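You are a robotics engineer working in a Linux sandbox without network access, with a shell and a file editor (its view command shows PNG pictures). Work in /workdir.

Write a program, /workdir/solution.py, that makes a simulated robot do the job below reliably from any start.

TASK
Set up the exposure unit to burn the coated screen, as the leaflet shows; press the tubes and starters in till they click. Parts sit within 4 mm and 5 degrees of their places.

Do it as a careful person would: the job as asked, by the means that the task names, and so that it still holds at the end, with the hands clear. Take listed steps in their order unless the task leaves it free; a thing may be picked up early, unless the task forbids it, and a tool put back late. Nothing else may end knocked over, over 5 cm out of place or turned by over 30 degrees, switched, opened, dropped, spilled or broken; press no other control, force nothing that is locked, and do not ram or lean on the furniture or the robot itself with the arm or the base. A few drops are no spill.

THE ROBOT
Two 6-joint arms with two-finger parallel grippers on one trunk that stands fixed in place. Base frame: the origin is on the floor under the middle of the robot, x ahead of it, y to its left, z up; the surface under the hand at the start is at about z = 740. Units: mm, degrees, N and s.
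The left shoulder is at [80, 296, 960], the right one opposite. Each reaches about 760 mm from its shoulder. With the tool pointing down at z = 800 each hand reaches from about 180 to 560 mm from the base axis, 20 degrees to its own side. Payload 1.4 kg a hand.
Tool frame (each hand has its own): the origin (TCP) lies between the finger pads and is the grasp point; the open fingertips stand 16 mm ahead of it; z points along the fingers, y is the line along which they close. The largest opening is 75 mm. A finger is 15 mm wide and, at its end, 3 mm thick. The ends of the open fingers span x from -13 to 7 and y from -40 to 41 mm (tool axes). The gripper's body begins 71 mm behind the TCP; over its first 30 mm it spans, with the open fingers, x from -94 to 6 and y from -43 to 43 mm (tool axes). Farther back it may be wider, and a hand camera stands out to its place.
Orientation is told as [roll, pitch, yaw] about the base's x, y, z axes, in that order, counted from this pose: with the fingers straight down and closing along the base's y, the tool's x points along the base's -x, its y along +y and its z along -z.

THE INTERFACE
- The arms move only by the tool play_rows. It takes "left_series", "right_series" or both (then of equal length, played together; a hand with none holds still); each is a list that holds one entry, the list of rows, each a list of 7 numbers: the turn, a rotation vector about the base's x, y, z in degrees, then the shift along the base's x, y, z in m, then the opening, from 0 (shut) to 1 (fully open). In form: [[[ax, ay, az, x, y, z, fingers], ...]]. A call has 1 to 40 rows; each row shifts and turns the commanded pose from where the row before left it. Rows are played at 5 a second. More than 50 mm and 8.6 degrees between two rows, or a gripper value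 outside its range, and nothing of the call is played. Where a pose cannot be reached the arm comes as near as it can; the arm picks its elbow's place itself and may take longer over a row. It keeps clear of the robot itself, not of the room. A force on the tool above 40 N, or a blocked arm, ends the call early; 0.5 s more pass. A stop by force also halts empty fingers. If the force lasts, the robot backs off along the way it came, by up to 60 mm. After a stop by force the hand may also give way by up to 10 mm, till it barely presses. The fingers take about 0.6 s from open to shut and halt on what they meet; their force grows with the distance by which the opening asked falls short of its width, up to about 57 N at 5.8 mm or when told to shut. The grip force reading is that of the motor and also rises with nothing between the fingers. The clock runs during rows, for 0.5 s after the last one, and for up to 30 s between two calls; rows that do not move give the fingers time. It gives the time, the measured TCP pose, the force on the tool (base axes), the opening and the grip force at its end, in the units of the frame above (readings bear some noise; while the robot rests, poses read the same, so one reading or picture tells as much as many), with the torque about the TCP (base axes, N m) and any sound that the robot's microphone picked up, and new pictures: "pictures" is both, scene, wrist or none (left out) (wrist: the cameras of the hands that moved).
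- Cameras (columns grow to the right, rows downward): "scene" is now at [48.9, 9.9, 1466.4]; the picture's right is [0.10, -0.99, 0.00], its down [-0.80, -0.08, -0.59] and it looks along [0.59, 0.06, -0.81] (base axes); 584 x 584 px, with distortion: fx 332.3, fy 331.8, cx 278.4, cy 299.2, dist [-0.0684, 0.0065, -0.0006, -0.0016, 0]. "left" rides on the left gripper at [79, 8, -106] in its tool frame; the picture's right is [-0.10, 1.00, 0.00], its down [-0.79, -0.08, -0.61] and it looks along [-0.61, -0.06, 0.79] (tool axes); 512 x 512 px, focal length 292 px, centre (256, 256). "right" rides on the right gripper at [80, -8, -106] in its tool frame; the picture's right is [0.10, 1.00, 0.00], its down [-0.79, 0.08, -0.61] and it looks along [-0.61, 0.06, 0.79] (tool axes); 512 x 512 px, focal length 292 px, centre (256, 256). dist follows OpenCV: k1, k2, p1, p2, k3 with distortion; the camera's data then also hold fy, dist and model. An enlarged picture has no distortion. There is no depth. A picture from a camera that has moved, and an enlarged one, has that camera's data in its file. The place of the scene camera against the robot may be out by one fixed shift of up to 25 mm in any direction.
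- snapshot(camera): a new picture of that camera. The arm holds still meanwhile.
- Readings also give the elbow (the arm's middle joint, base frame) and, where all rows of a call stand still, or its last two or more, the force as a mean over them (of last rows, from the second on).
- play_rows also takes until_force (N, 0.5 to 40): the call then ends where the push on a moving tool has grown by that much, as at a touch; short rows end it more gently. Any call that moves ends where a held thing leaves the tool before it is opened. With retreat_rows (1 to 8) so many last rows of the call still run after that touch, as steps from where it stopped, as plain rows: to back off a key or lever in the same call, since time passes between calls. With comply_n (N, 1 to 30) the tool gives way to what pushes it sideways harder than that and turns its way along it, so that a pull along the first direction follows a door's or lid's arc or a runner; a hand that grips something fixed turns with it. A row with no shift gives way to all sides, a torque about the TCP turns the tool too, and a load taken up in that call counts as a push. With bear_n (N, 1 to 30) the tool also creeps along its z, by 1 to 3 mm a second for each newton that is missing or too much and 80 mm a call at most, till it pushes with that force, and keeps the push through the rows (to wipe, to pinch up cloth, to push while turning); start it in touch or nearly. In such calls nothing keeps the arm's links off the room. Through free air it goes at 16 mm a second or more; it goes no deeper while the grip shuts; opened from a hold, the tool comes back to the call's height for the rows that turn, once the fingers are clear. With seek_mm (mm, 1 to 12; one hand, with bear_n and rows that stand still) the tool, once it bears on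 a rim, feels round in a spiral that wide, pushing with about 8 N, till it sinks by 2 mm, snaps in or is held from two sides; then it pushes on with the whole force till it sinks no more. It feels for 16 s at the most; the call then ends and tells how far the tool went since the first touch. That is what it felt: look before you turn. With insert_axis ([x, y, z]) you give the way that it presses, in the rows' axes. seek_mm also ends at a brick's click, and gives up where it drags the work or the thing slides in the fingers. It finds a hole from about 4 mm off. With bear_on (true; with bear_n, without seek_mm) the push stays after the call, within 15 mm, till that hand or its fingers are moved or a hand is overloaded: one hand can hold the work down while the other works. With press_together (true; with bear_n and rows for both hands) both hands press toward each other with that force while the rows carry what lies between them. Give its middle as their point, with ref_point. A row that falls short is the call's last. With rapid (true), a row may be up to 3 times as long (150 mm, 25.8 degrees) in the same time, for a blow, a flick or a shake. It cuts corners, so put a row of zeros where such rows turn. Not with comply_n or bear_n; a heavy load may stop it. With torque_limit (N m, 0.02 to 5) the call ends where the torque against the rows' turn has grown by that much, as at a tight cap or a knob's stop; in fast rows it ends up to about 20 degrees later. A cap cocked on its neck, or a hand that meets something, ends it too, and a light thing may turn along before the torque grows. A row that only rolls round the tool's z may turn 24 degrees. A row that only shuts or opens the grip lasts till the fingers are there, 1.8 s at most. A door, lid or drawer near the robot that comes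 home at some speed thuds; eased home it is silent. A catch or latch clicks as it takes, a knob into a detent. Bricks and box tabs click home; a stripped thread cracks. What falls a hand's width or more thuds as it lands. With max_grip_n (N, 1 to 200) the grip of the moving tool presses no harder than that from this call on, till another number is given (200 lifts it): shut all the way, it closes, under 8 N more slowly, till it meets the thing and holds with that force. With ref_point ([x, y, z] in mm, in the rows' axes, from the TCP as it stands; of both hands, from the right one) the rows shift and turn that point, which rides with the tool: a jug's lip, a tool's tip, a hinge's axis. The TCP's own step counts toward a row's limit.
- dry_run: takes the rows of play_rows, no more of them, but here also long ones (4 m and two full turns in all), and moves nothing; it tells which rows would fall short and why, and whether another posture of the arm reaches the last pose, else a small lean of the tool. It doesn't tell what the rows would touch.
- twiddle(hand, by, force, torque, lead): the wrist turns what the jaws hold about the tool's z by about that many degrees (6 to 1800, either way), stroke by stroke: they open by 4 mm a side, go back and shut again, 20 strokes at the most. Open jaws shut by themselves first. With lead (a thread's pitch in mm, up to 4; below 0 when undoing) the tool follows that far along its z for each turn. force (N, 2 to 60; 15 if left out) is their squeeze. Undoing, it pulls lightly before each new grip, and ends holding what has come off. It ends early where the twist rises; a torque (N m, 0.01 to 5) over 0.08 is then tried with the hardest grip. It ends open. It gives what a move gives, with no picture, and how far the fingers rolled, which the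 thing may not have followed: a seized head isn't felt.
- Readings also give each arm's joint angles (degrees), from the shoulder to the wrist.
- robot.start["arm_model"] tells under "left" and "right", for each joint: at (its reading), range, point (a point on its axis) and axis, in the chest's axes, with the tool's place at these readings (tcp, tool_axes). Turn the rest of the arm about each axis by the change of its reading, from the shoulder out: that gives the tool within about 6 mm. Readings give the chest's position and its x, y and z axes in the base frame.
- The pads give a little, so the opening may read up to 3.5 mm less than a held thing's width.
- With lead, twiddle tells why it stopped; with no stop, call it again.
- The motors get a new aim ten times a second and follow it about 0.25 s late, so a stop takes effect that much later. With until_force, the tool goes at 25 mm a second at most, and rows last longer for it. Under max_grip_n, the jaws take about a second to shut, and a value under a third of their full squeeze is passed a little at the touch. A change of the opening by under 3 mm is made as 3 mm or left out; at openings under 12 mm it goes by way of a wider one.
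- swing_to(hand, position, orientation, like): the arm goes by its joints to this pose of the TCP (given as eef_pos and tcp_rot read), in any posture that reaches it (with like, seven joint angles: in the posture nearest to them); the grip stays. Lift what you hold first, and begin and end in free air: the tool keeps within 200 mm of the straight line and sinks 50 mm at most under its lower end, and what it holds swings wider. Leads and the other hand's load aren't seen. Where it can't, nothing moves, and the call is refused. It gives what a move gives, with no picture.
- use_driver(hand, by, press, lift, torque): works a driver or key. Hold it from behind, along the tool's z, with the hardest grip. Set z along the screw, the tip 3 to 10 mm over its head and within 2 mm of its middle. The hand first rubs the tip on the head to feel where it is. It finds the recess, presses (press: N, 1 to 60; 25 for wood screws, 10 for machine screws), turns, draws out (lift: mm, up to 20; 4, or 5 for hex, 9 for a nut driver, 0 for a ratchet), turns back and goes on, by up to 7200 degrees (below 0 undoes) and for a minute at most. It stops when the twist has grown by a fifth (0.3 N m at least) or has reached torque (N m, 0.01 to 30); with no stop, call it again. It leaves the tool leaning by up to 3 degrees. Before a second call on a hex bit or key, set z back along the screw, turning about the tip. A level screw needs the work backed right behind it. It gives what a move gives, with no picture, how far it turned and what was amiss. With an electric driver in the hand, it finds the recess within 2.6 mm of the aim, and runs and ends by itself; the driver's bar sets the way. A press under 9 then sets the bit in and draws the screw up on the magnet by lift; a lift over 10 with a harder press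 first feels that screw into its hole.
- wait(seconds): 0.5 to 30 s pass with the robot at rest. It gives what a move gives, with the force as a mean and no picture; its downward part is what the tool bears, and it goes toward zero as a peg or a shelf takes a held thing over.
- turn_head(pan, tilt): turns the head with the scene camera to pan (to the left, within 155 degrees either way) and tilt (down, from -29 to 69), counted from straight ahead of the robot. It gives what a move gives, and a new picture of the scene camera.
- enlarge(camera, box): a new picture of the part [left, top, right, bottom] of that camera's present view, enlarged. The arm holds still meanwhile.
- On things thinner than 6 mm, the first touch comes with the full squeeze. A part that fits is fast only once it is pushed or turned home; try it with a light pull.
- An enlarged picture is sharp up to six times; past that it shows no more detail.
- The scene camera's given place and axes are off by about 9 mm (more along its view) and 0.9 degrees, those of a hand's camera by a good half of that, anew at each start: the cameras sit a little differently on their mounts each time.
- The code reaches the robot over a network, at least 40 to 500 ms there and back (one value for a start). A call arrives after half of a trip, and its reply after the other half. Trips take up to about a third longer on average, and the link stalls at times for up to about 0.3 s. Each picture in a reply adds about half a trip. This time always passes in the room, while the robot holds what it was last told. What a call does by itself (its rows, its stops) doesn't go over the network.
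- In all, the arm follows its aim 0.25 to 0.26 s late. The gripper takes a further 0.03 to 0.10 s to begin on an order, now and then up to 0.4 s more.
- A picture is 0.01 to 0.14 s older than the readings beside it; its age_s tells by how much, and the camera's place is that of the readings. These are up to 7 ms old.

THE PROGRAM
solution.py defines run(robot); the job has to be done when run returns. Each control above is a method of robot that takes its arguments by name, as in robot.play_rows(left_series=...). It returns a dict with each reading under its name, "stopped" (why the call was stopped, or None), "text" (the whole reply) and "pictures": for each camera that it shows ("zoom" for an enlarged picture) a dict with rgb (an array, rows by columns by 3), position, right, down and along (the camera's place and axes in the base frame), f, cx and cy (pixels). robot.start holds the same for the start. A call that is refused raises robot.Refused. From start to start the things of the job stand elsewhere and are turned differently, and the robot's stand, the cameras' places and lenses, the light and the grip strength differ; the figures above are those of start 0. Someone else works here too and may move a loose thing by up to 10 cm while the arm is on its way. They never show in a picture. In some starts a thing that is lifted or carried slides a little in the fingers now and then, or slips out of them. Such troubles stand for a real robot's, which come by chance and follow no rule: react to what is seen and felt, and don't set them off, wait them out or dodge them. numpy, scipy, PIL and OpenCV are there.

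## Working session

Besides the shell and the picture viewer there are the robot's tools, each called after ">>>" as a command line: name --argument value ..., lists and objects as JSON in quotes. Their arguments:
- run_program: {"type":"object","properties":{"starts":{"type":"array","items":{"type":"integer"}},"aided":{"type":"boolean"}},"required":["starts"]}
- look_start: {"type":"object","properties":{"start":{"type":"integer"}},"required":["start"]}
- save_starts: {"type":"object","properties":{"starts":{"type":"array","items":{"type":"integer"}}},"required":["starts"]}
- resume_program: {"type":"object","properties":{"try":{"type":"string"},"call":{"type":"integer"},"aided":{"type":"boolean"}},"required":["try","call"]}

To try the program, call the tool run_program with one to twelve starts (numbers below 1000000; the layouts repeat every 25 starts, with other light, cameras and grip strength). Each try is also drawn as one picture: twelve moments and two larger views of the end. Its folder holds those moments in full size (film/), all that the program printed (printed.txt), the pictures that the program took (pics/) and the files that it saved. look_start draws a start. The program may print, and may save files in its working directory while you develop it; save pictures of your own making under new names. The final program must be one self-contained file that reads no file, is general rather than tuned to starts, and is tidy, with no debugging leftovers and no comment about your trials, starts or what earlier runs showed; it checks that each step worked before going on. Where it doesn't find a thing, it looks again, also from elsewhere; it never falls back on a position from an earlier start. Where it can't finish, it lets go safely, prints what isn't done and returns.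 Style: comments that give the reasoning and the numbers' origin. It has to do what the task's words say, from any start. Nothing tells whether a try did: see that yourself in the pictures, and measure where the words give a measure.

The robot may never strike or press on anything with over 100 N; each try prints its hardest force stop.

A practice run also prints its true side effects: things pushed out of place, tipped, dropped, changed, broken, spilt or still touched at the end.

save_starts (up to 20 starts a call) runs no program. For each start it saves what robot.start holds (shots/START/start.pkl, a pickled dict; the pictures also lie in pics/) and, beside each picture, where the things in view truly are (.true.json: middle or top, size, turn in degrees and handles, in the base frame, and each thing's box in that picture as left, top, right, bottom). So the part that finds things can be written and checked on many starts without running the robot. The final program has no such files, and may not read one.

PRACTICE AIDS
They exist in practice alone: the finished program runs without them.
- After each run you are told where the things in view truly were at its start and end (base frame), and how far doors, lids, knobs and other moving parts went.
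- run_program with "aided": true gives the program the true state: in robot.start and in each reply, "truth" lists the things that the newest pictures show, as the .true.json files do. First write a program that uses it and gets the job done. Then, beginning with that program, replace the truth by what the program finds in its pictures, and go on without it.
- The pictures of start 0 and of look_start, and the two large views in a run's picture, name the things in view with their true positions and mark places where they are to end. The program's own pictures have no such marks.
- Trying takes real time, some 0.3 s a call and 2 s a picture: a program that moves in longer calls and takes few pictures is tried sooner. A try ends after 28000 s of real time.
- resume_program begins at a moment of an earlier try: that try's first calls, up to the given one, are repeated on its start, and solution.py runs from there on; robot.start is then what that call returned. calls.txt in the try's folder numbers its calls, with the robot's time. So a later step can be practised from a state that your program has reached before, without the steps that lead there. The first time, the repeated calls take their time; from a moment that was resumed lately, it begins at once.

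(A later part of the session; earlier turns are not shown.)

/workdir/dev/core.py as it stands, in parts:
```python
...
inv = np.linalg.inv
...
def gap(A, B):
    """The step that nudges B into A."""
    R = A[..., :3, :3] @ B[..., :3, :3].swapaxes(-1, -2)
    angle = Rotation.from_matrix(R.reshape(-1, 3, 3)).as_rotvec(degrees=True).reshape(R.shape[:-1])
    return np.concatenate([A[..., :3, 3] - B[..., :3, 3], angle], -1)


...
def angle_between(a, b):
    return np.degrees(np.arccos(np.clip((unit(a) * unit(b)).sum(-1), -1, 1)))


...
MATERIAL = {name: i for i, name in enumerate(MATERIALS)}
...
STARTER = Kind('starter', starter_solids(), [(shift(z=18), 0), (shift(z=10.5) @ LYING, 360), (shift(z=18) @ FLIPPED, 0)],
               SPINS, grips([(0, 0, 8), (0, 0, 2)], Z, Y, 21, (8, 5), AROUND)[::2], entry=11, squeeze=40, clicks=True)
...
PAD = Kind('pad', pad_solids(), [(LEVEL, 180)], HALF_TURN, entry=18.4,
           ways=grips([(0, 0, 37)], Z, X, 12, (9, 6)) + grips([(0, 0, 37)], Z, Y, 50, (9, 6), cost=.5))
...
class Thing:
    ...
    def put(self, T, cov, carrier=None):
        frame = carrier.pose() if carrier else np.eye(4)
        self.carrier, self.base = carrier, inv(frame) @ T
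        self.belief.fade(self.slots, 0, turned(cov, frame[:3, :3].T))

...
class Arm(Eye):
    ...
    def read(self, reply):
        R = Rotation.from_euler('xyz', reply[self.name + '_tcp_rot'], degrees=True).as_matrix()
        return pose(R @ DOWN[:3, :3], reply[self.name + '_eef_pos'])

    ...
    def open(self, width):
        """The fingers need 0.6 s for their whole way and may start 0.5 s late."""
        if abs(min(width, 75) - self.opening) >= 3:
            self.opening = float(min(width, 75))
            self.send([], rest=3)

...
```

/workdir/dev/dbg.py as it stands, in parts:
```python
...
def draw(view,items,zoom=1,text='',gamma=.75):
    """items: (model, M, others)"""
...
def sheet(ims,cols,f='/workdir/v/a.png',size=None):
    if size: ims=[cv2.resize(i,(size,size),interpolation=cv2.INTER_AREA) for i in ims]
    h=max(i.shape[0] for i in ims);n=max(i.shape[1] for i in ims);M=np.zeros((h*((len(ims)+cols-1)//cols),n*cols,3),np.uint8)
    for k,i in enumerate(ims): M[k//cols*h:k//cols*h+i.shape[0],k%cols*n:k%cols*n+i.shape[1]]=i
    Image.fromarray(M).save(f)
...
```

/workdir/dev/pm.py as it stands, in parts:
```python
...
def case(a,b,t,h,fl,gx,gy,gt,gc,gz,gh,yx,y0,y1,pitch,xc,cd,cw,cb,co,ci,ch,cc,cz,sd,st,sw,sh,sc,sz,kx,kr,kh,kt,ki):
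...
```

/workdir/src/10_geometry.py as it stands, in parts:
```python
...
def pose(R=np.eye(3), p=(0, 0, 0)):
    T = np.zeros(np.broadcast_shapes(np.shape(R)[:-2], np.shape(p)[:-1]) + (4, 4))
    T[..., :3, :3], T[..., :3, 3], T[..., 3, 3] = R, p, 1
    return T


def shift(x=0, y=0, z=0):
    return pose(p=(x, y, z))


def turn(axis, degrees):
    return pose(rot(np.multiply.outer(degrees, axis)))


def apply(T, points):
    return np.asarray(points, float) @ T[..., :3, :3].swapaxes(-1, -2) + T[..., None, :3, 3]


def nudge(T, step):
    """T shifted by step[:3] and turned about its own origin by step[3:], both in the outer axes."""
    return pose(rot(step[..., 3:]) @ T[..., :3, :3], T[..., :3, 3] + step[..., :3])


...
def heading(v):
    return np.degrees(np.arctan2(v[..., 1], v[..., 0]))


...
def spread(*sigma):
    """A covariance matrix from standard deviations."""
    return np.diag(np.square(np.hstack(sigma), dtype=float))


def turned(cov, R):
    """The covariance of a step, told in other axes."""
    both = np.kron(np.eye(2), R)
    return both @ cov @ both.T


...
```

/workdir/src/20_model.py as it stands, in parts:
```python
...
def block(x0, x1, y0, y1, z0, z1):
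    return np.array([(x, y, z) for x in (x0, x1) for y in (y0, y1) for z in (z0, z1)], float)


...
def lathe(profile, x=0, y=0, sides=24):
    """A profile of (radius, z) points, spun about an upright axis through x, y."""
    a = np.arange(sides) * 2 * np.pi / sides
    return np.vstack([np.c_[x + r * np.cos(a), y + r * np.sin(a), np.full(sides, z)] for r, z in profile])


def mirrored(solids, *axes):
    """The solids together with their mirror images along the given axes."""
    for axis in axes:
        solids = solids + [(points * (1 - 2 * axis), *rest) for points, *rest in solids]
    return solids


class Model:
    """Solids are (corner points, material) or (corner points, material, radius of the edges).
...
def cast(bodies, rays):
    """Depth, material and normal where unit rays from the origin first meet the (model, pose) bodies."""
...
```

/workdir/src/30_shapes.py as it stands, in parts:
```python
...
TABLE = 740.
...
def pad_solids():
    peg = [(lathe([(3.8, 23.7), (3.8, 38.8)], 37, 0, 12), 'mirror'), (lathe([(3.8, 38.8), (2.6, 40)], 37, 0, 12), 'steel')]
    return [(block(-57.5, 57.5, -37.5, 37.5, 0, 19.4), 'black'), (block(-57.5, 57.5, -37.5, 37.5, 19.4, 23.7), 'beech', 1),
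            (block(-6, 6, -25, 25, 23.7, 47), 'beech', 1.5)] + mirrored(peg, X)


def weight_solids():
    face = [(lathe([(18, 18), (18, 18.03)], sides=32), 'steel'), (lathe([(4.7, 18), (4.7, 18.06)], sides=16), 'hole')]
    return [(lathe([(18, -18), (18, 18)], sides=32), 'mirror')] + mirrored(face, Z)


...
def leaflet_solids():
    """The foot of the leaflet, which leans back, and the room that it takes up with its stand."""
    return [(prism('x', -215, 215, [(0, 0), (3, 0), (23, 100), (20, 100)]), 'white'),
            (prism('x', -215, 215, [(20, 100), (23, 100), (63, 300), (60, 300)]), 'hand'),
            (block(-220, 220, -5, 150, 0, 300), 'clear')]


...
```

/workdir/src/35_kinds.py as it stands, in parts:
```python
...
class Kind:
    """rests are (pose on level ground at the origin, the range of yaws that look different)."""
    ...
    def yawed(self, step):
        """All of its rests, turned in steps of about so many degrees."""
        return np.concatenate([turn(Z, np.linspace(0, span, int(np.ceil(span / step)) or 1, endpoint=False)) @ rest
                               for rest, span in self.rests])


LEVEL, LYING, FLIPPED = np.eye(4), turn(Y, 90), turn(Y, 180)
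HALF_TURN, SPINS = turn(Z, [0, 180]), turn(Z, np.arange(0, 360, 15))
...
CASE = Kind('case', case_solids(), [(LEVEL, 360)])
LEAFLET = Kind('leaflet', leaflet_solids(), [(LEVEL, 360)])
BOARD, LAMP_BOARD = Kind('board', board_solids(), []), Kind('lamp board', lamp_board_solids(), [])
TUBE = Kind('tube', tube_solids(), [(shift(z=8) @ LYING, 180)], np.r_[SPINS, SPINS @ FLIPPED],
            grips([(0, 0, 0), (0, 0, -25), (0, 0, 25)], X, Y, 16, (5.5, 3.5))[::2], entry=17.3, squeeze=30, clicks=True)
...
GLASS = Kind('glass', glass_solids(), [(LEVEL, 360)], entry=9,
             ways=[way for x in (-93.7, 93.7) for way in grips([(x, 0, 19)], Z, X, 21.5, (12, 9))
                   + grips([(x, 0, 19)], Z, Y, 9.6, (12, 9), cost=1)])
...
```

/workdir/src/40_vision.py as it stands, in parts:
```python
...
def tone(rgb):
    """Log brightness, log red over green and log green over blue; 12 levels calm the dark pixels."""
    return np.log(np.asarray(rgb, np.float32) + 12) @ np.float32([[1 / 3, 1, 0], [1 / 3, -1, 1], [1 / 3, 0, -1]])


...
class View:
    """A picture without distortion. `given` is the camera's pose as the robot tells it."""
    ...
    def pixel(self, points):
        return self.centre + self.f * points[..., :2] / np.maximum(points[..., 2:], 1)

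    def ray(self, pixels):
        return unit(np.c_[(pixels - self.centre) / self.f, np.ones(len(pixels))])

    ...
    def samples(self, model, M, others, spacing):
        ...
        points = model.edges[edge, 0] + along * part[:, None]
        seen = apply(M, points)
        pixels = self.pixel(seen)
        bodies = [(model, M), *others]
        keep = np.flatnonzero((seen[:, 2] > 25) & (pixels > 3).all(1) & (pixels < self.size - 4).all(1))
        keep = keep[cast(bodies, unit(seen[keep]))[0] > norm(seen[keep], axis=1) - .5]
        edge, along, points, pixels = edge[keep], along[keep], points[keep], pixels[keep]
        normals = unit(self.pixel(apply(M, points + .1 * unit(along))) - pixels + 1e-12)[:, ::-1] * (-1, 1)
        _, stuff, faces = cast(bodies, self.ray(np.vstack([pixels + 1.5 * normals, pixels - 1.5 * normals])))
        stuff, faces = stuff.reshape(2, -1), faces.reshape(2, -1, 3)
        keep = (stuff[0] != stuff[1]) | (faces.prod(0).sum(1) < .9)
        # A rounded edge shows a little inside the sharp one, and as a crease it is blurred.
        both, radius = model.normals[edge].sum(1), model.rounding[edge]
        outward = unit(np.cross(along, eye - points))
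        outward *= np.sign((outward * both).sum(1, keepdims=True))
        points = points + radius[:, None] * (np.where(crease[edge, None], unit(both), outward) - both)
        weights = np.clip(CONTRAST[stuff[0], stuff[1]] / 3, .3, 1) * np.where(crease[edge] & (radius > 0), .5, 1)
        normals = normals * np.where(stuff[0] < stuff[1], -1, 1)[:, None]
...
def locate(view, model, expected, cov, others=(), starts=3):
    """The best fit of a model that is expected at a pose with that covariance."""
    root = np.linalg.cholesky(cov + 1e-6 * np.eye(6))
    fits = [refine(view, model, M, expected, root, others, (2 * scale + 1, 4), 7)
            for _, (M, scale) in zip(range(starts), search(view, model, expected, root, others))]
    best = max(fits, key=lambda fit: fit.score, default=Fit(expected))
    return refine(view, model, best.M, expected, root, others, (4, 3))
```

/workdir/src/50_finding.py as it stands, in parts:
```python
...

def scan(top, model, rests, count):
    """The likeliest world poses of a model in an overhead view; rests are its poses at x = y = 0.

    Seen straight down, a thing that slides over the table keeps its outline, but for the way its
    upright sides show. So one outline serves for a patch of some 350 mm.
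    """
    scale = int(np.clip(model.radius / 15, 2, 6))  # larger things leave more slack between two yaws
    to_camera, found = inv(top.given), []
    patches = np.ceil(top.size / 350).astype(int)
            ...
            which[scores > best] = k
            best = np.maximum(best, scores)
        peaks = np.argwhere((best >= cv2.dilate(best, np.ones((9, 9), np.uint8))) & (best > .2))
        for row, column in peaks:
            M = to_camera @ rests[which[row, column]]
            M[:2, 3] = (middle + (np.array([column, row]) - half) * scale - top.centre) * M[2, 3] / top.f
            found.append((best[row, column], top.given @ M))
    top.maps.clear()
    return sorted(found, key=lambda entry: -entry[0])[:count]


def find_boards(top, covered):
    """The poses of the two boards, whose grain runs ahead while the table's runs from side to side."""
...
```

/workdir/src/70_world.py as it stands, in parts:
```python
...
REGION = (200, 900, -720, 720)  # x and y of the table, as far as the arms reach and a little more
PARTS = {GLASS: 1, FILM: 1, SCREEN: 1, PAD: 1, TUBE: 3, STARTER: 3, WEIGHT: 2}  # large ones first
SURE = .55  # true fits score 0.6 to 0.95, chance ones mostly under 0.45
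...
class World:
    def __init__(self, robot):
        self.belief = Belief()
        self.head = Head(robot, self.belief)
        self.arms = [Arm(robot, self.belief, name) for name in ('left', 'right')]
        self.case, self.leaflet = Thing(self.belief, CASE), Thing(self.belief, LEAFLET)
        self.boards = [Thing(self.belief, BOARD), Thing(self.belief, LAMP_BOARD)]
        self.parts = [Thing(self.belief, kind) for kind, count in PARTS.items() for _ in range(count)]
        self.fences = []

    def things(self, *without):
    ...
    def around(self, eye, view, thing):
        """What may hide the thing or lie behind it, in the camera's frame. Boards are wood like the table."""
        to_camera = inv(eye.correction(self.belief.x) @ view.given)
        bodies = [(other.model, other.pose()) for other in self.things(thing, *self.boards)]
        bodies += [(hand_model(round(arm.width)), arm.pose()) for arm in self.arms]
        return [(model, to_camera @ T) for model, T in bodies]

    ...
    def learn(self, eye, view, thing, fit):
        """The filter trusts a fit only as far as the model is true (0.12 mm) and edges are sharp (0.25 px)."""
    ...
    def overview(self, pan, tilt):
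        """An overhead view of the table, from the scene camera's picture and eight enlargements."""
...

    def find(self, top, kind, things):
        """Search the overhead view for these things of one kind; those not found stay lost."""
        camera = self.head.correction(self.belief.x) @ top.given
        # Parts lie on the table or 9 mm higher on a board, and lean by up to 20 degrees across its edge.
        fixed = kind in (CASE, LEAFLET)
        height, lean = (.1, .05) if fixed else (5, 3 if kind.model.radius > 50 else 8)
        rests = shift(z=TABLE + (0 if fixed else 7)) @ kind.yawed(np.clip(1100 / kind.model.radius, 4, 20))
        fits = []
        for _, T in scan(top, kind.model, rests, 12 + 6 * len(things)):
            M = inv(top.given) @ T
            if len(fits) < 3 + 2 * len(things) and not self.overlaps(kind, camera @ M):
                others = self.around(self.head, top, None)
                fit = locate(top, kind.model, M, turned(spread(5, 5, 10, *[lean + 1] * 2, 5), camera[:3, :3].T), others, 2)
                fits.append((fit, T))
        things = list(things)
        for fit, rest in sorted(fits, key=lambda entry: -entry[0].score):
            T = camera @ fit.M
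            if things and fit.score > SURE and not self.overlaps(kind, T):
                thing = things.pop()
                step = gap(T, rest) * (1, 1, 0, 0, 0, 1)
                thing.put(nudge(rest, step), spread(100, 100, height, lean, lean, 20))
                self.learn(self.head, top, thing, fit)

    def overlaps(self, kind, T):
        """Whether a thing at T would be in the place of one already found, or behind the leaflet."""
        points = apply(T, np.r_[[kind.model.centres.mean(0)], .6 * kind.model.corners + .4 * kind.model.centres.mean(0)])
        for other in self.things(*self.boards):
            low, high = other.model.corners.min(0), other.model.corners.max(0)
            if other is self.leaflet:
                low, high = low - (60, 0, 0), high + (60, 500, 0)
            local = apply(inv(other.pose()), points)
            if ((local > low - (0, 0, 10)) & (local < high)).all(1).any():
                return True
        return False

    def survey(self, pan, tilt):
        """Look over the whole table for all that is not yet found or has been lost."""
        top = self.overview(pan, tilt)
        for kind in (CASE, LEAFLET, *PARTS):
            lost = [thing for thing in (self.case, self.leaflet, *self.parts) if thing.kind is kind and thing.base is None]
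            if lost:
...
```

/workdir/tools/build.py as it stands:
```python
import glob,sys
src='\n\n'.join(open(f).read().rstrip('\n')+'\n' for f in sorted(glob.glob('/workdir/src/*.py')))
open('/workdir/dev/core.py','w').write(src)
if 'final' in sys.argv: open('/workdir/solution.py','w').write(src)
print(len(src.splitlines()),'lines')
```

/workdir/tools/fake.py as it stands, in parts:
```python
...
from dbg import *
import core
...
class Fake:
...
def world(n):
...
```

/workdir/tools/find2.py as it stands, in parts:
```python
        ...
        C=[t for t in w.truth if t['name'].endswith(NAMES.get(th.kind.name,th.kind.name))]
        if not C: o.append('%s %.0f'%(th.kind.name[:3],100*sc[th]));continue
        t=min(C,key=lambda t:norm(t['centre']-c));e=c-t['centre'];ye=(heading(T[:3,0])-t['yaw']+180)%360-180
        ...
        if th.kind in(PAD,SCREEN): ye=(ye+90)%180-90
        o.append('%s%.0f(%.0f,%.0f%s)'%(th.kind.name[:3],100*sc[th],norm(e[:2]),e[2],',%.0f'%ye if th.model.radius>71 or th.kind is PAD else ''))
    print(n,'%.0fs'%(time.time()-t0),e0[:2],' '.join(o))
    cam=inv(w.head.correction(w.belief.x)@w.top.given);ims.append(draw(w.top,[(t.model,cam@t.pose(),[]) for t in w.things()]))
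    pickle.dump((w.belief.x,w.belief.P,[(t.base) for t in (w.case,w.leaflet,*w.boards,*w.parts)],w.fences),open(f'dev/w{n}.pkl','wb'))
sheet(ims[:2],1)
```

View /workdir/v/a.png

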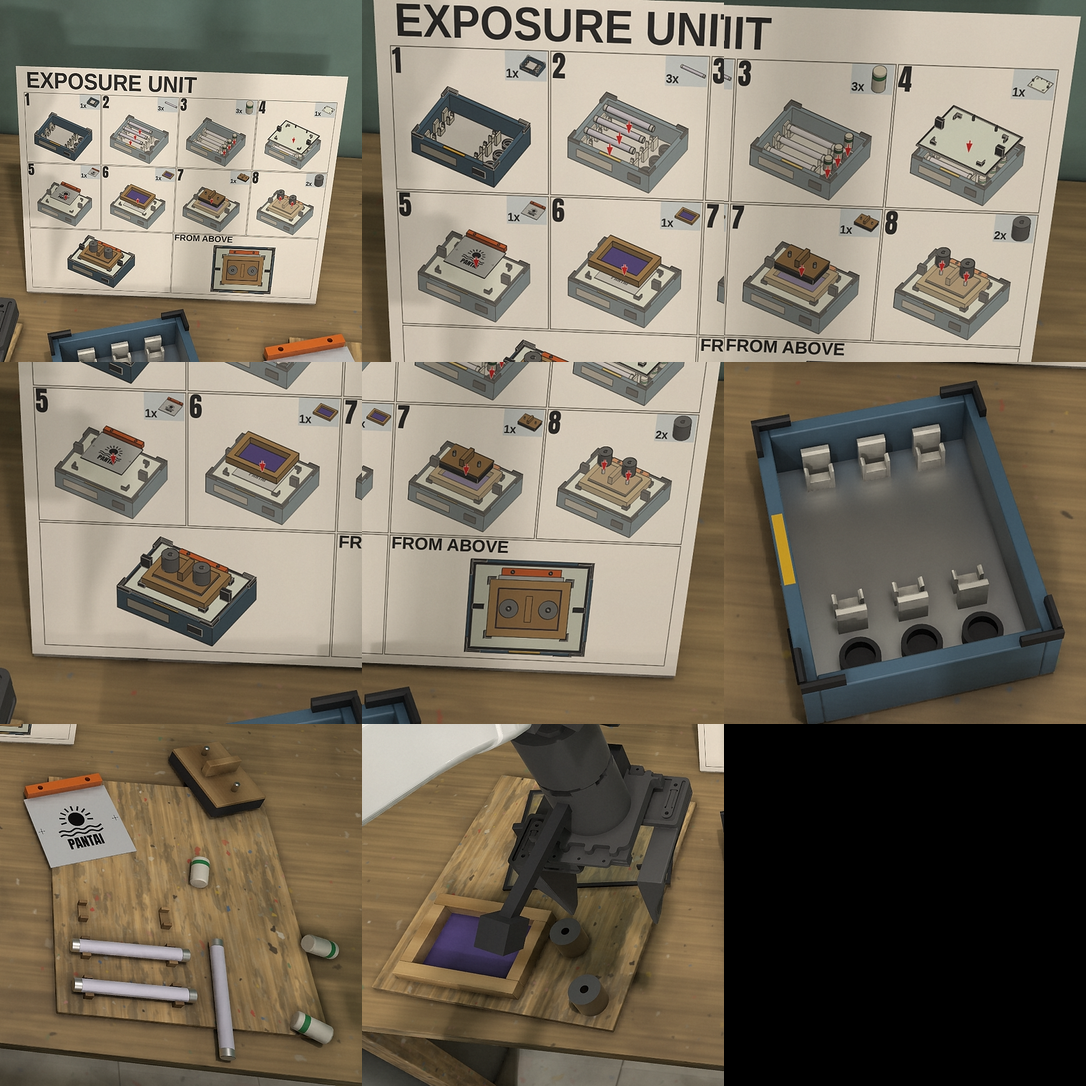

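```bash
cd /workdir && cat > tools/w1.py <<'E'
from fake import *
ims=[]
for n in (5,13):
    r=Fake(n)
    for e in r.L:
        if e['name'] in('z_weight','hz_weight','h_weight') and e['truth']['tilt']>45: ims.append(draw(View(e['pic']),[],text=str(n)+e['name']))
sheet(ims,3,size=400)
E
cd tools && python w1.py
```

```text
(no output)
```

View /workdir/v/a.png

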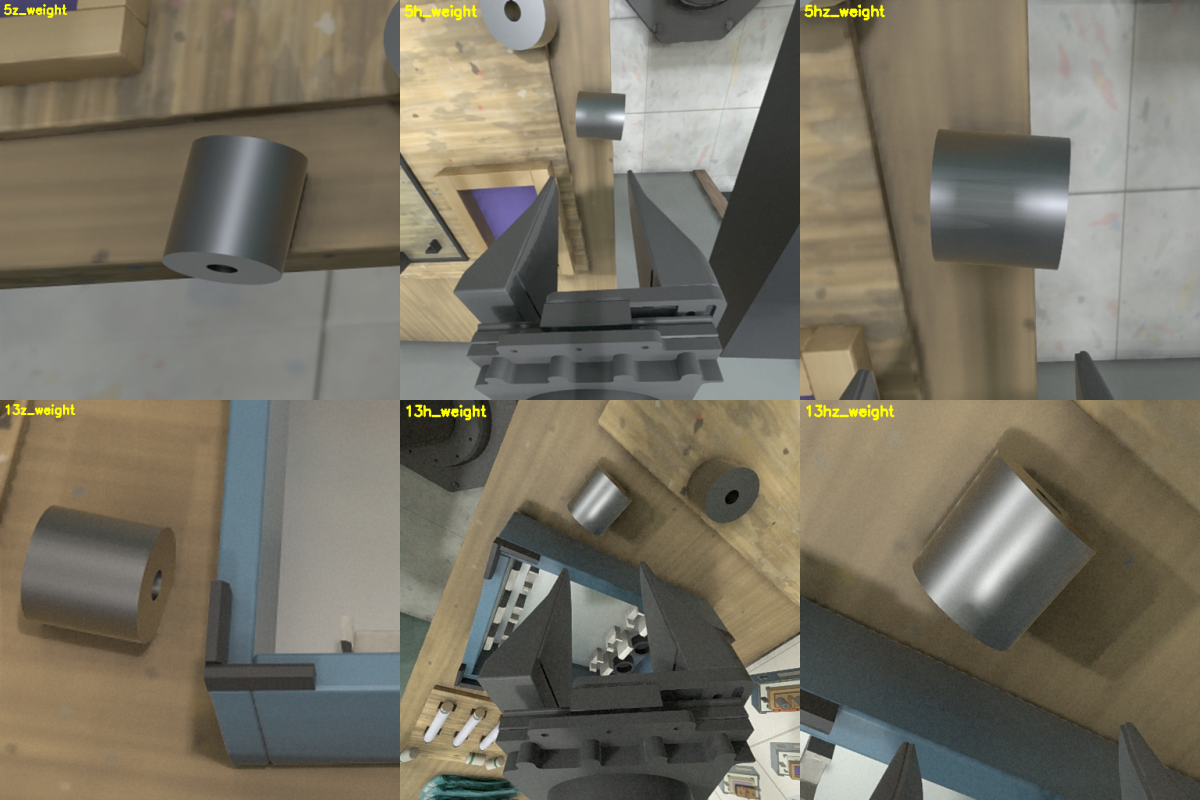

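```bash
cd /workdir && python - <<'E'
import re
def sub(f,a,b):
    s=open(f).read();assert a in s,(f,a);open(f,'w').write(s.replace(a,b,1))
sub('src/40_vision.py',"""        _, stuff, faces = cast(bodies, self.ray(np.vstack([pixels + 1.5 * normals, pixels - 1.5 * normals])))
""","""        rays = self.ray(np.vstack([pixels + 1.5 * normals, pixels - 1.5 * normals]))
        _, stuff, faces = cast(bodies, rays)
        # Bare metal looks brown where it mirrors the table, and grey where it mirrors the room.
        rising = (rays - 2 * faces * (rays * faces).sum(1, keepdims=True)) @ self.given[2, :3] > -.1
        stuff[(stuff == MATERIAL['mirror']) & rising] = MATERIAL['steel']
""")
sub('src/30_shapes.py',"""    face = [(lathe([(18, 18), (18, 18.03)], sides=32), 'steel'), (lathe([(4.7, 18), (4.7, 18.06)], sides=16), 'hole')]
    return [(lathe([(18, -18), (18, 18)], sides=32), 'mirror')] + mirrored(face, Z)""","""    bore = [(lathe([(4.7, 18), (4.7, 18.06)], sides=16), 'hole')]
    return [(lathe([(18, -18), (18, 18)], sides=32), 'mirror')] + mirrored(bore, Z)""")
sub('src/30_shapes.py',"""[(lathe([(3.8, 23.7), (3.8, 38.8)], 37, 0, 12), 'mirror'), (lathe([(3.8, 38.8), (2.6, 40)], 37, 0, 12), 'steel')]""",
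"""[(lathe([(3.8, 23.7), (3.8, 38.8), (2.6, 40)], 37, 0, 12), 'mirror')]""")
sub('src/35_kinds.py',"LEAFLET = Kind('leaflet', leaflet_solids(), [(LEVEL, 360)])","LEAFLET = Kind('leaflet', leaflet_solids(), [(turn(Z, -120), 60)])  # it faces the robot")
s=open('src/70_world.py').read()
i=s.index("    def find(self, top, kind, things):");
s=s[:i]+'''    def find(self, top, kind, things):
        """Search the overhead view for these things of one kind; those not found stay lost."""
        camera = self.head.correction(self.belief.x) @ top.given
        # Parts lie on the table or 9 mm higher on a board, and lean by up to 20 degrees across its edge.
        fixed = kind in (CASE, LEAFLET)
        height, lean = (.1, .05) if fixed else (5, 3 if kind.model.radius > 50 else 8)
        rests = shift(z=TABLE + (0 if fixed else 7)) @ kind.yawed(np.clip(1100 / kind.model.radius, 4, 20))
        cov = turned(spread(5, 5, 10, lean + 1, lean + 1, 5), camera[:3, :3].T)
        others, fits = self.around(self.head, top, None), []
        candidates = [T for _, T in scan(top, kind.model, rests) if self.possible(kind, camera @ inv(top.given) @ T)]
        candidates = candidates[:3 + 2 * len(things)]
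        if kind is GLASS:  # only its pins and the gaps between its guides tell its back from its front
            candidates += [T @ HALF_TURN[1] for T in candidates[:2]]
        fits = [(locate(top, kind.model, inv(top.given) @ T, cov, others, 2), T) for T in candidates]
        things = list(things)
        for fit, rest in sorted(fits, key=lambda entry: -entry[0].score):
            T = camera @ fit.M
            if things and fit.score > SURE and self.possible(kind, T):
                thing = things.pop()
                thing.put(nudge(rest, gap(T, rest) * (1, 1, 0, 0, 0, 1)), spread(100, 100, height, lean, lean, 20))
                if kind is not LEAFLET:  # it is only to be kept clear of, and its model is too rough to learn from
                    self.learn(self.head, top, thing, fit)

    def possible(self, kind, T):
        """Whether a thing at T would be on the table, before the leaflet and not in another's place."""
        points = apply(T, np.r_[[kind.model.centres.mean(0)], .6 * kind.model.corners + .4 * kind.model.centres.mean(0)])
        for other in self.things(*self.boards):
            low, high = other.model.corners.min(0), other.model.corners.max(0)
            if other is self.leaflet:
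                low, high = low - (60, 0, 0), high + (60, 500, 0)
            local = apply(inv(other.pose()), points)
            if ((local > low - (0, 0, 10)) & (local < high)).all(1).any():
                return False
        return T[0, 3] > (self.case.pose()[0, 3] if kind is LEAFLET else self.edge - 10)

    def survey(self, pan, tilt):
        """Look over the whole table for all that is not yet found or has been lost."""
        top = self.overview(pan, tilt)
        for kind in (CASE, LEAFLET, *PARTS):
            if kind is TUBE and not self.fences:
                self.find_ground(top)
            lost = [thing for thing in (self.case, self.leaflet, *self.parts) if thing.kind is kind and thing.base is None]
            if lost and (kind is CASE or self.case.base is not None):
                self.find(top, kind, lost)

    def find_ground(self, top):
        """Find the boards, and from them the table's edge and what lies too far out to be looked at."""
        correction = self.head.correction(self.belief.x)
        covered = np.zeros(top.rgb.shape[:2], np.uint8)
        for thing in self.things():
            pixels = top.pixel(apply(inv(correction @ top.given) @ thing.pose(), thing.model.corners))
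            cv2.fillConvexPoly(covered, cv2.convexHull(np.int32(pixels)), 1)
        for board, T in zip(self.boards, sorted(find_boards(top, covered > 0), key=lambda T: -T[1, 3])):
            board.put(nudge(T, gap(correction @ T, T) * (1, 1, 0, 0, 0, 1)), spread(4, 4, .1, .05, .05, 1))
        # The table begins 215 mm before the boards' middles. A wall may stand, and laundry lies, from
        # some 310 and 290 mm beyond them.
        left, right = (board.pose()[:2, 3] for board in self.boards)
        self.edge = (left[0] + right[0]) / 2 - 215
        self.fences = [(Model([(block(0, 1000, left[1] + 300, left[1] + 600, TABLE, 1500), 'clear')]), np.eye(4)),
                       (Model([(block(0, 1000, right[1] - 600, right[1] - 285, TABLE, TABLE + 65), 'clear')]), np.eye(4))]
'''
s=s.replace("        self.fences = []\n","        self.fences, self.edge = [], REGION[0]\n")
open('src/70_world.py','w').write(s)
sub('src/50_finding.py',"def scan(top, model, rests, count):","def scan(top, model, rests):")
sub('src/50_finding.py',"return sorted(found, key=lambda entry: -entry[0])[:count]","return sorted(found, key=lambda entry: -entry[0])[:60]")
sub('src/70_world.py',"        others, fits = self.around(self.head, top, None), []\n","        others = self.around(self.head, top, None)\n")
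E
python tools/build.py && cd tools && sed -i "s/100\*sc\[th\]/100*sc.get(th,0)/g; s#dev/w{n}#/workdir/dev/w{n}#" find2.py && (python find2.py 13 11 0 1 2 3 > /tmp/a.txt & python find2.py 5 4 7 8 12 14 > /tmp/b.txt; wait; cat /tmp/a.txt /tmp/b.txt)
```

```text
1076 lines
13 15s [-6.94 14.15] cas81(0,1,0) boa0(5,0,2) lam0(13,0,1) gla77(6,3,0) fil89(5,0,1) scr67(5,-6,1) pad63(14,-5,1) tub85(12,-9) tub86(11,-8) tub88(12,-9) sta89(10,-2) sta90(9,-3) sta93(9,-2) wei71(6,7) wei85(2,-4) lea 0
11 15s [-3.62 -4.43] cas80(0,0,-0) boa0(13,0,1) lam0(17,0,1) gla85(1,1,-1) fil89(1,-0,-0) scr92(4,-0,-1) pad78(1,1,0) tub76(4,-6) tub77(4,-8) tub78(3,-8) sta63(8,2) sta86(1,-2) sta86(1,-2) wei91(4,-2) wei94(5,-2) lea 0
0 15s [ -5.32 -16.37] cas85(0,1,0) boa0(13,0,1) lam0(12,0,-3) gla88(1,1,-0) fil91(1,0,-1) scr88(2,-1,-0) pad71(5,-3,1) tub83(4,-10) tub87(3,-5) tub88(4,-8) sta89(2,1) sta91(2,-2) sta91(3,-2) wei87(2,-2) wei88(2,-2) lea 0
1 15s [-2.   21.53] cas79(0,0,1) boa0(23,0,1) lam0(13,0,2) gla84(4,2,0) fil88(2,-0,0) scr91(3,-1,-0) pad74(2,3,-0) tub76(5,-5) tub80(6,-8) tub83(6,-7) sta80(4,7) sta81(5,-2) sta87(4,-2) wei86(3,0) wei87(1,-2) lea 0
2 16s [ -5.57 -17.09] cas81(0,0,-1) boa0(16,0,-0) lam0(17,0,-1) gla85(2,1,-0) fil90(0,-1,-1) scr90(4,0,-0) pad78(3,1,0) tub76(1,-8) tub79(1,-4) tub86(1,-8) sta80(3,-2) sta84(3,-1) sta91(2,-2) wei87(2,-0) wei90(4,-2) lea 0
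3 15s [-15.12  -1.76] cas82(0,0,0) boa0(15,0,11) lam0(9,0,-3) gla85(0,0,-0) fil89(2,-0,0) scr90(1,-1,0) pad64(2,3,1) tub77(6,-5) tub79(8,-8) tub86(2,-1) sta80(4,7) sta83(4,-2) sta89(4,-1) wei88(2,-2) wei92(3,-2) lea 0
5 15s [4.33 3.1 ] cas81(0,1,1) boa0(22,0,-1) lam0(22,0,-0) gla88(9,1,1) fil89(5,0,1) scr91(9,-1,1) pad75(14,-3,1) tub83(12,-10) tub86(12,-10) tub87(16,-5) sta84(7,-2) sta87(4,7) sta91(11,-2) wei75(10,7) wei89(4,-2) lea 0
4 15s [14.93  9.38] cas84(0,0,2) boa0(19,0,0) lam0(12,0,1) gla86(12,1,1) fil88(6,0,1) scr89(12,1,1) pad63(11,-1,1) tub78(9,-7) tub82(9,-7) tub89(11,-4) sta83(10,-2) sta84(10,-1) sta88(9,-2) wei87(9,6) wei92(7,-2) lea 0
7 15s [ -6.76 -22.34] cas77(0,0,-1) boa0(14,0,0) lam0(26,0,1) gla83(3,-1,-0) fil86(2,1,-1) scr88(6,9,-1) LOST pad tub77(6,-8) tub79(7,-5) tub80(6,-8) LOST starter sta80(4,-1) sta83(3,-1) wei88(3,-2) wei90(3,-2) lea 0
8 14s [ -7.88 -15.87] cas82(0,0,1) boa0(701,-6,-1) lam0(14,0,-1) gla81(5,1,0) fil90(1,0,0) scr88(5,-0,-0) pad77(4,-1,0) tub82(4,-8) tub83(6,-8) tub84(3,-4) sta83(3,-2) sta87(3,-1) sta92(3,-2) wei89(4,-2) wei92(3,-2) lea 0
12 15s [-4.59  5.85] cas78(0,1,-1) boa0(12,0,-1) lam0(16,0,-2) gla83(3,0,-1) fil91(1,1,-1) scr92(4,-1,-0) pad74(7,-3,-0) tub82(5,-7) tub85(6,-10) tub86(8,-7) sta89(6,6) sta93(4,-2) sta93(1,-2) wei88(4,-2) wei92(4,-2) lea 0
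14 15s [ 3.62 -1.86] cas80(0,1,0) boa0(661,-6,-1) lam0(15,0,1) gla84(7,1,1) fil88(3,1,0) scr93(6,-1,1) pad75(8,-1,1) tub78(7,-8) tub79(5,-5) tub82(8,-5) sta85(6,-2) sta86(4,-2) sta88(3,7) wei88(3,-2) wei92(3,-2) lea 0
```

```bash
cd /workdir && python - <<'E'
def sub(f,a,b):
    s=open(f).read();assert a in s,(f,a);open(f,'w').write(s.replace(a,b,1))
sub('src/70_world.py',"""            board.put(nudge(T, gap(correction @ T, T) * (1, 1, 0, 0, 0, 1)), spread(4, 4, .1, .05, .05, 1))
""","""            eye, T = (correction @ top.given)[:3, 3], correction @ T
            place = eye + (T[:3, 3] - eye) * (TABLE - eye[2]) / (T[2, 3] - eye[2])
            board.put(shift(*place) @ turn(Z, heading(T[:3, 0])), spread(4, 4, .1, .05, .05, 1))
""")
E
python tools/build.py && cd tools && sed -i "s/norm(e\[:2\]),e\[2\],/*(e[:2] if th in w.boards else (norm(e[:2]),e[2])),/" find2.py && (python find2.py 13 1 > /tmp/a.txt ; python find2.py 7 5; wait; cat /tmp/a.txt)
```

```text
1078 lines
7 14s [ -6.76 -22.34] cas77(0,0,-1) boa0(2,-9,0) lam0(-0,16,1) gla83(3,-1,-0) fil86(2,1,-1) scr88(6,9,-1) LOST pad tub77(6,-8) tub79(7,-5) tub80(6,-8) LOST starter sta80(4,-1) sta83(3,-1) wei88(3,-2) wei90(3,-2) lea 0
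5 14s [4.33 3.1 ] cas81(0,1,1) boa0(-17,14,-1) lam0(2,-15,-0) gla88(9,1,1) fil89(5,0,1) scr91(9,-1,1) pad75(14,-3,1) tub83(12,-10) tub86(12,-10) tub87(16,-5) sta84(7,-2) sta87(4,7) sta91(11,-2) wei75(10,7) wei89(4,-2) lea 0
13 13s [-6.94 14.15] cas81(0,1,0) boa0(-14,-18,2) lam0(1,13,1) gla77(6,3,0) fil89(5,0,1) scr67(5,-6,1) pad63(14,-5,1) tub85(12,-9) tub86(11,-8) tub88(12,-9) sta89(10,-2) sta90(9,-3) sta93(9,-2) wei71(6,7) wei85(2,-4) lea 0
1 14s [-2.   21.53] cas79(0,0,1) boa0(-6,-7,1) lam0(4,6,2) gla84(4,2,0) fil88(2,-0,0) scr91(3,-1,-0) pad74(2,3,-0) tub76(5,-5) tub80(6,-8) tub83(6,-7) sta80(4,7) sta81(5,-2) sta87(4,-2) wei86(3,0) wei87(1,-2) lea 0
```

View /workdir/v/a.png

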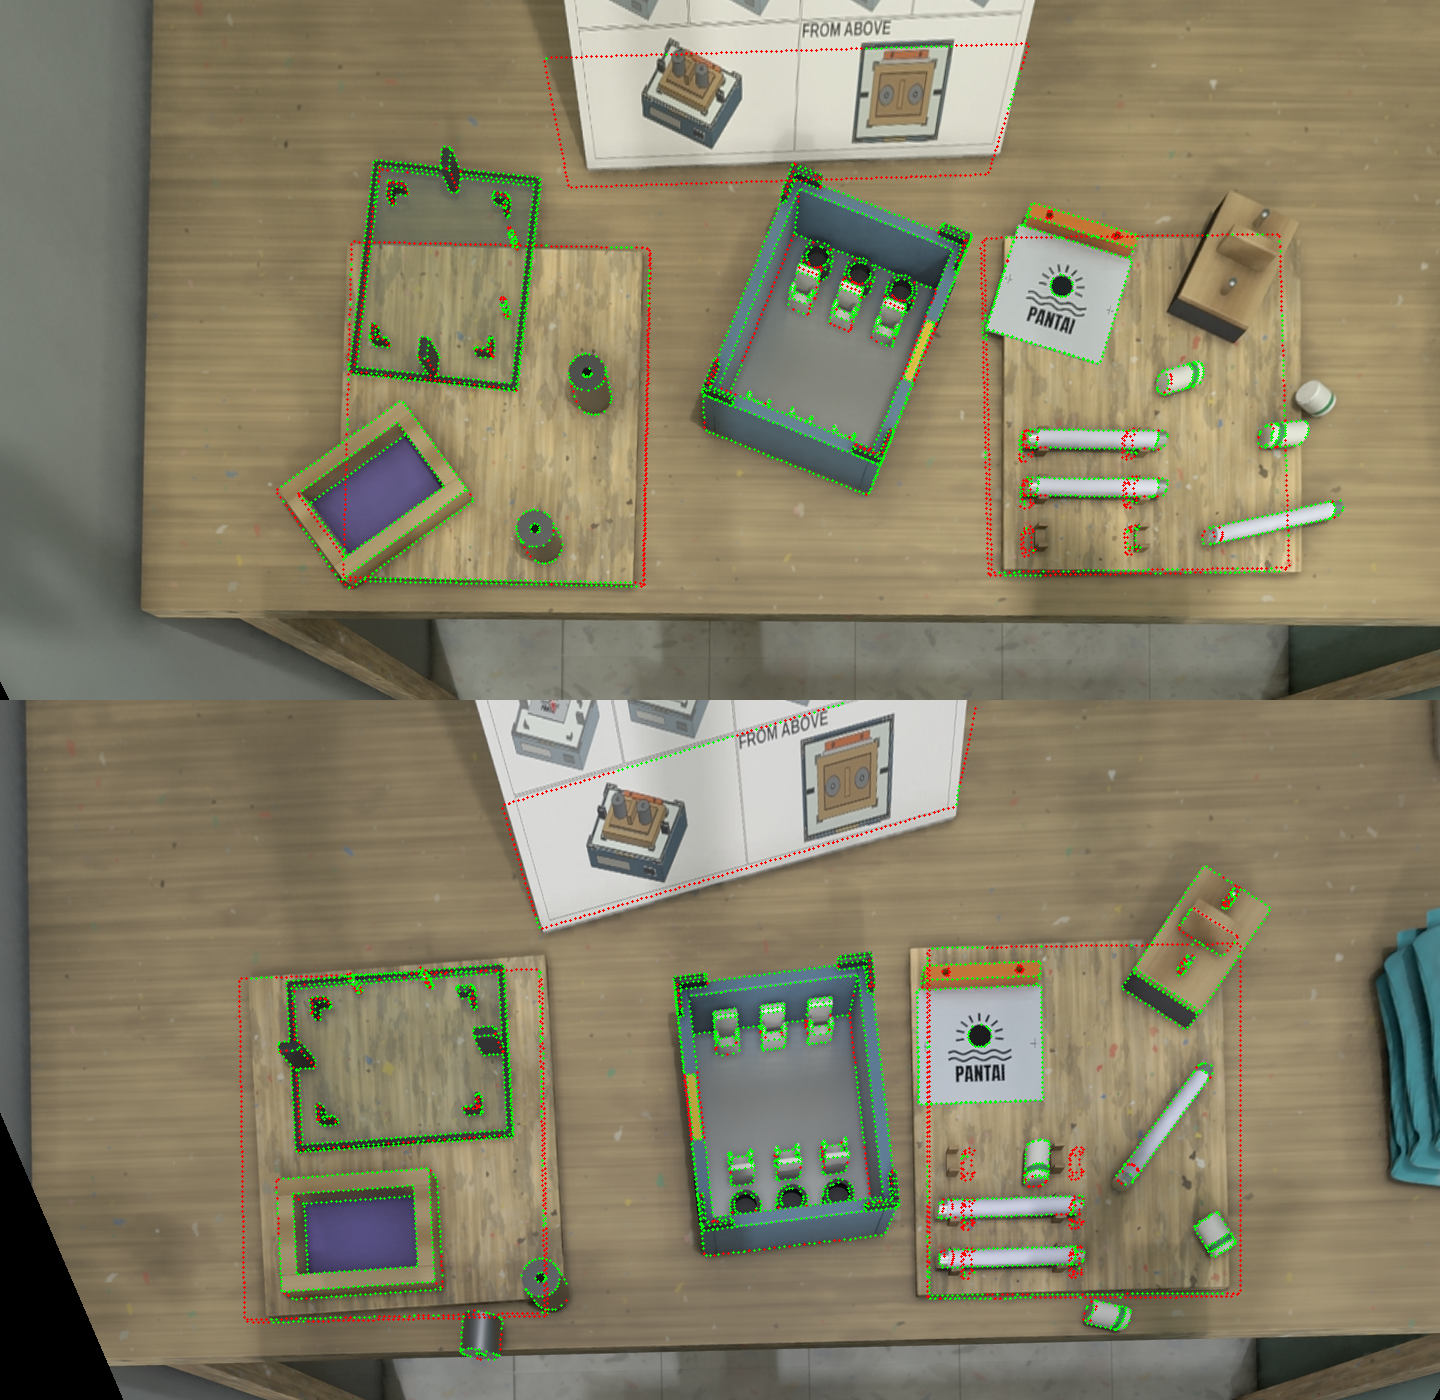

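```bash
cd /workdir/tools && cat > g2.py <<'E'
from fake import *
ims=[]
for n in (7,5):
    w=world(n);top=w.top
    brightness = cv2.GaussianBlur(np.ascontiguousarray(tone(top.rgb)[..., 0]), (0, 0), 1.2)
    grain = np.float32(cv2.medianBlur(np.uint8(np.clip(np.abs(cv2.Sobel(brightness, -1, 1, 0)) * 1500, 0, 255)), 7))
    level = 2.5 * np.percentile(grain, 25) + 1
    g=np.clip(grain / level - 1, -1, 1)
    ims.append(np.uint8(np.dstack([g*127+128]*3))[150:])
    print([ (t['name'],t['centre'],t['tilt'],t['yaw']) for t in w.truth if 'pad' in t['name'] or 'starter' in t['name'] or 'board' in t['name']])
sheet(ims,1)
E
python g2.py
```

```text
[('pressure pad', [645.0, -485.0, 772.0], 0, -25.0), ('lamp starter', [480.0, -537.0, 759.0], 90, 6.0), ('lamp starter', [536.0, -435.0, 759.0], 90, 17.0), ('lamp starter', [518.0, -571.0, 757.0], 119, -90.0), ('pressure pad', [645.0, -485.0, 772.0], 0, -25.0), ('lamp starter', [480.0, -537.0, 759.0], 90, 6.0), ('lamp starter', [536.0, -435.0, 759.0], 90, 17.0), ('lamp starter', [518.0, -571.0, 757.0], 119, -90.0), ('lamp board', [518.0, -415.0, 750.0], 0, -90.0), ('glass board', [504.0, 254.0, 744.0], 0, -91.0)]
[('pressure pad', [613.0, -445.0, 772.0], 0, 145.0), ('lamp starter', [415.0, -294.0, 759.0], 90, 87.0), ('lamp starter', [342.0, -460.0, 759.0], 90, -61.0), ('lamp starter', [270.0, -362.0, 750.0], 90, 165.0), ('pressure pad', [613.0, -445.0, 772.0], 0, 145.0), ('lamp starter', [415.0, -294.0, 759.0], 90, 87.0), ('lamp starter', [342.0, -460.0, 759.0], 90, -61.0), ('lamp starter', [270.0, -362.0, 750.0], 90, 165.0), ('lamp board', [466.0, -331.0, 750.0], 0, -90.0), ('glass board', [467.0, 321.0, 744.0], 0, -88.0)]
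```

View /workdir/v/a.png

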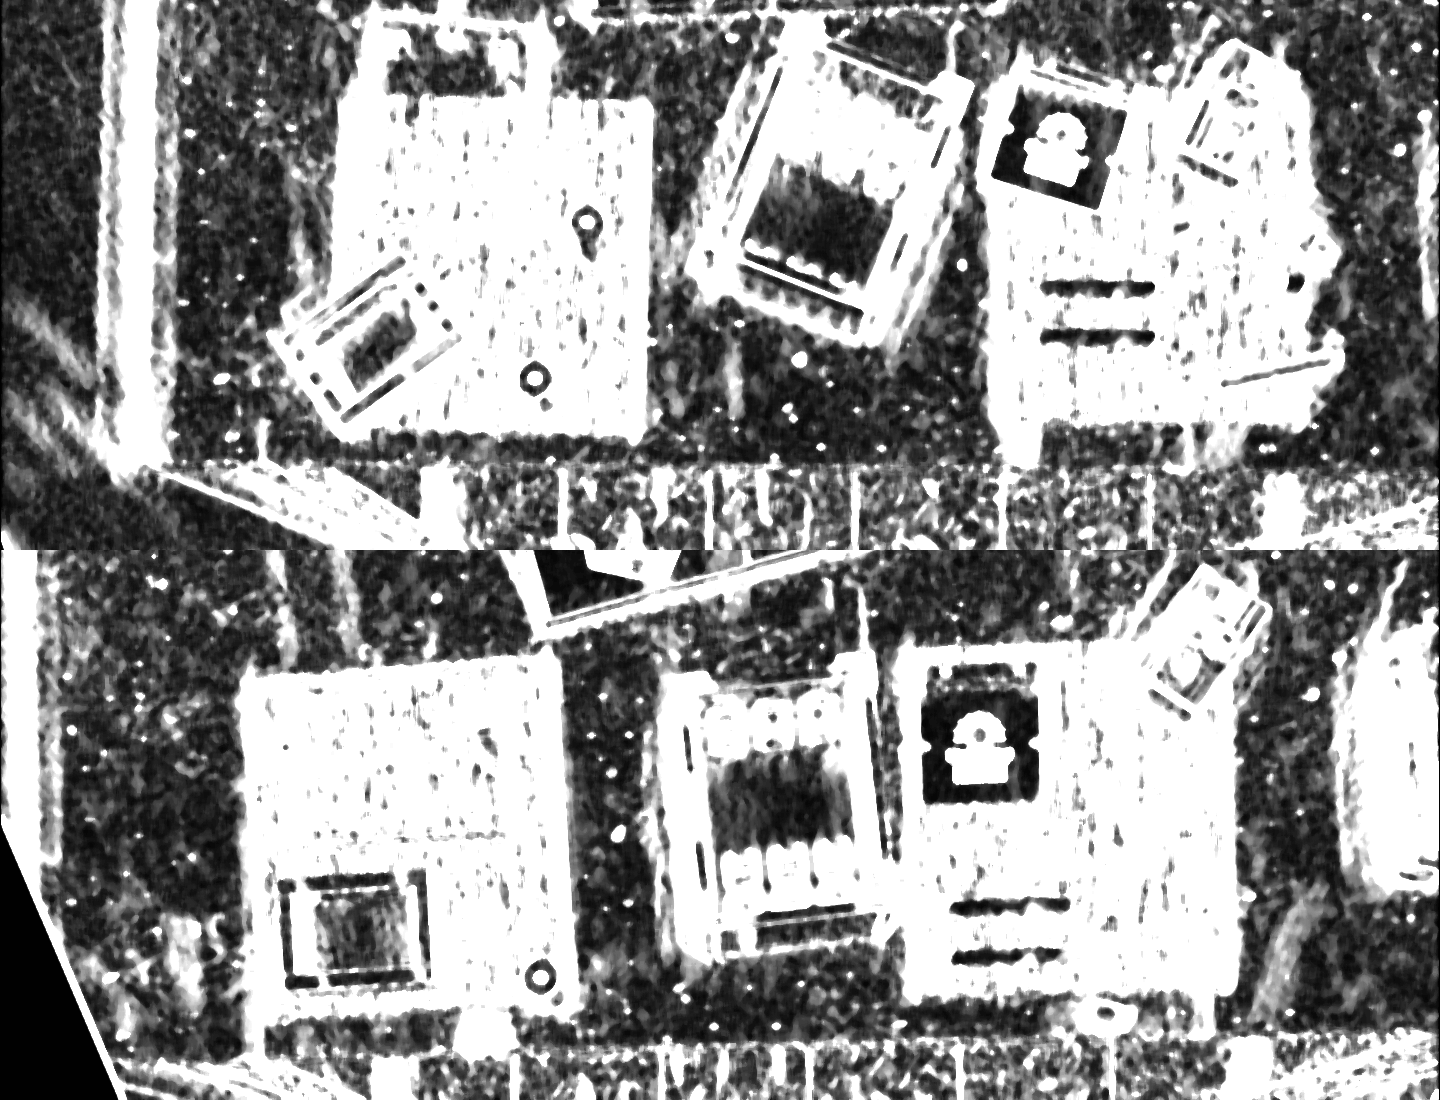

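```bash
cd /workdir/tools && cat > g3.py <<'E'
from fake import *
w=world(7);top=w.top
import core
L=core.locate;log=[]
def loc(view,model,M,*a):
    f=L(view,model,M,*a);log.append((model,M,f));return f
core.locate=loc
w.survey(0,0)
ims=[]
for model,M,f in log:
    if model in(PAD.model,STARTER.model):
        T=top.given@f.M;print('pad' if model is PAD.model else 'sta',(top.given@M)[:3,3],T[:3,3],round(f.score,2),heading(T[:3,0]),angle_between(T[:3,2],Z))
        im=draw(top,[(model,f.M,[])]);c=np.int32(top.pixel(f.M[:3,3]));im=np.pad(im,((100,100),(100,100),(0,0)));ims.append(im[c[1]:c[1]+200,c[0]:c[0]+200].copy())
sheet(ims,5,size=280)
E
python g3.py
```

```text
pad [ 611.42 -495.19  747.  ] [ 615.25 -496.25  748.28] 0.46 155.2665551560578 1.8927050597809694
pad [308.39 146.51 747.  ] [310.28 141.78 745.34] 0.31 89.54191738717189 1.2425786293624153
pad [308.39 126.71 747.  ] [309.01 138.31 751.45] 0.32 88.54702977555662 4.146660668620679
pad [ 587.65 -507.07  747.  ] [ 590.64 -507.91  750.31] 0.36 64.4652002855965 2.3599823517445992
pad [ 670.83 -352.59  747.  ] [ 669.39 -357.15  747.79] 0.32 74.03764903749418 1.3351540731061313
sta [ 511.33 -446.99  757.5 ] [ 511.43 -449.11  755.83] 0.83 163.58937168841578 92.49471051214236
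sta [ 456.69 -550.41  757.5 ] [ 456.73 -550.29  755.71] 0.8 40.423239439334985 89.04448813158504
sta [ 489.86 -579.68  757.5 ] [ 491.28 -579.62  757.48] 0.49 61.2347919934458 95.48988646840532
sta [ 515.23 -464.55  757.5 ] [ 519.19 -457.35  743.84] 0.51 33.416145483836566 89.72111116486965
sta [ 454.74 -530.9   757.5 ] [ 449.15 -539.58  768.41] 0.4 70.41472042924194 93.95933595069287
sta [ 361.07 -501.62  757.5 ] [ 359.13 -502.39  755.42] 0.29 -101.84963203737335 89.24704916540915
sta [ 378.63 -583.58  757.5 ] [ 376.83 -585.01  757.38] 0.36 -143.5522032690162 89.45386748342713
sta [513.28 130.62 757.5 ] [514.3  129.36 758.03] 0.31 84.8010338317591 88.76697025076214
sta [ 542.55 -357.22  757.5 ] [ 543.41 -355.59  756.92] 0.32 73.09310644508376 94.24025448323091
```

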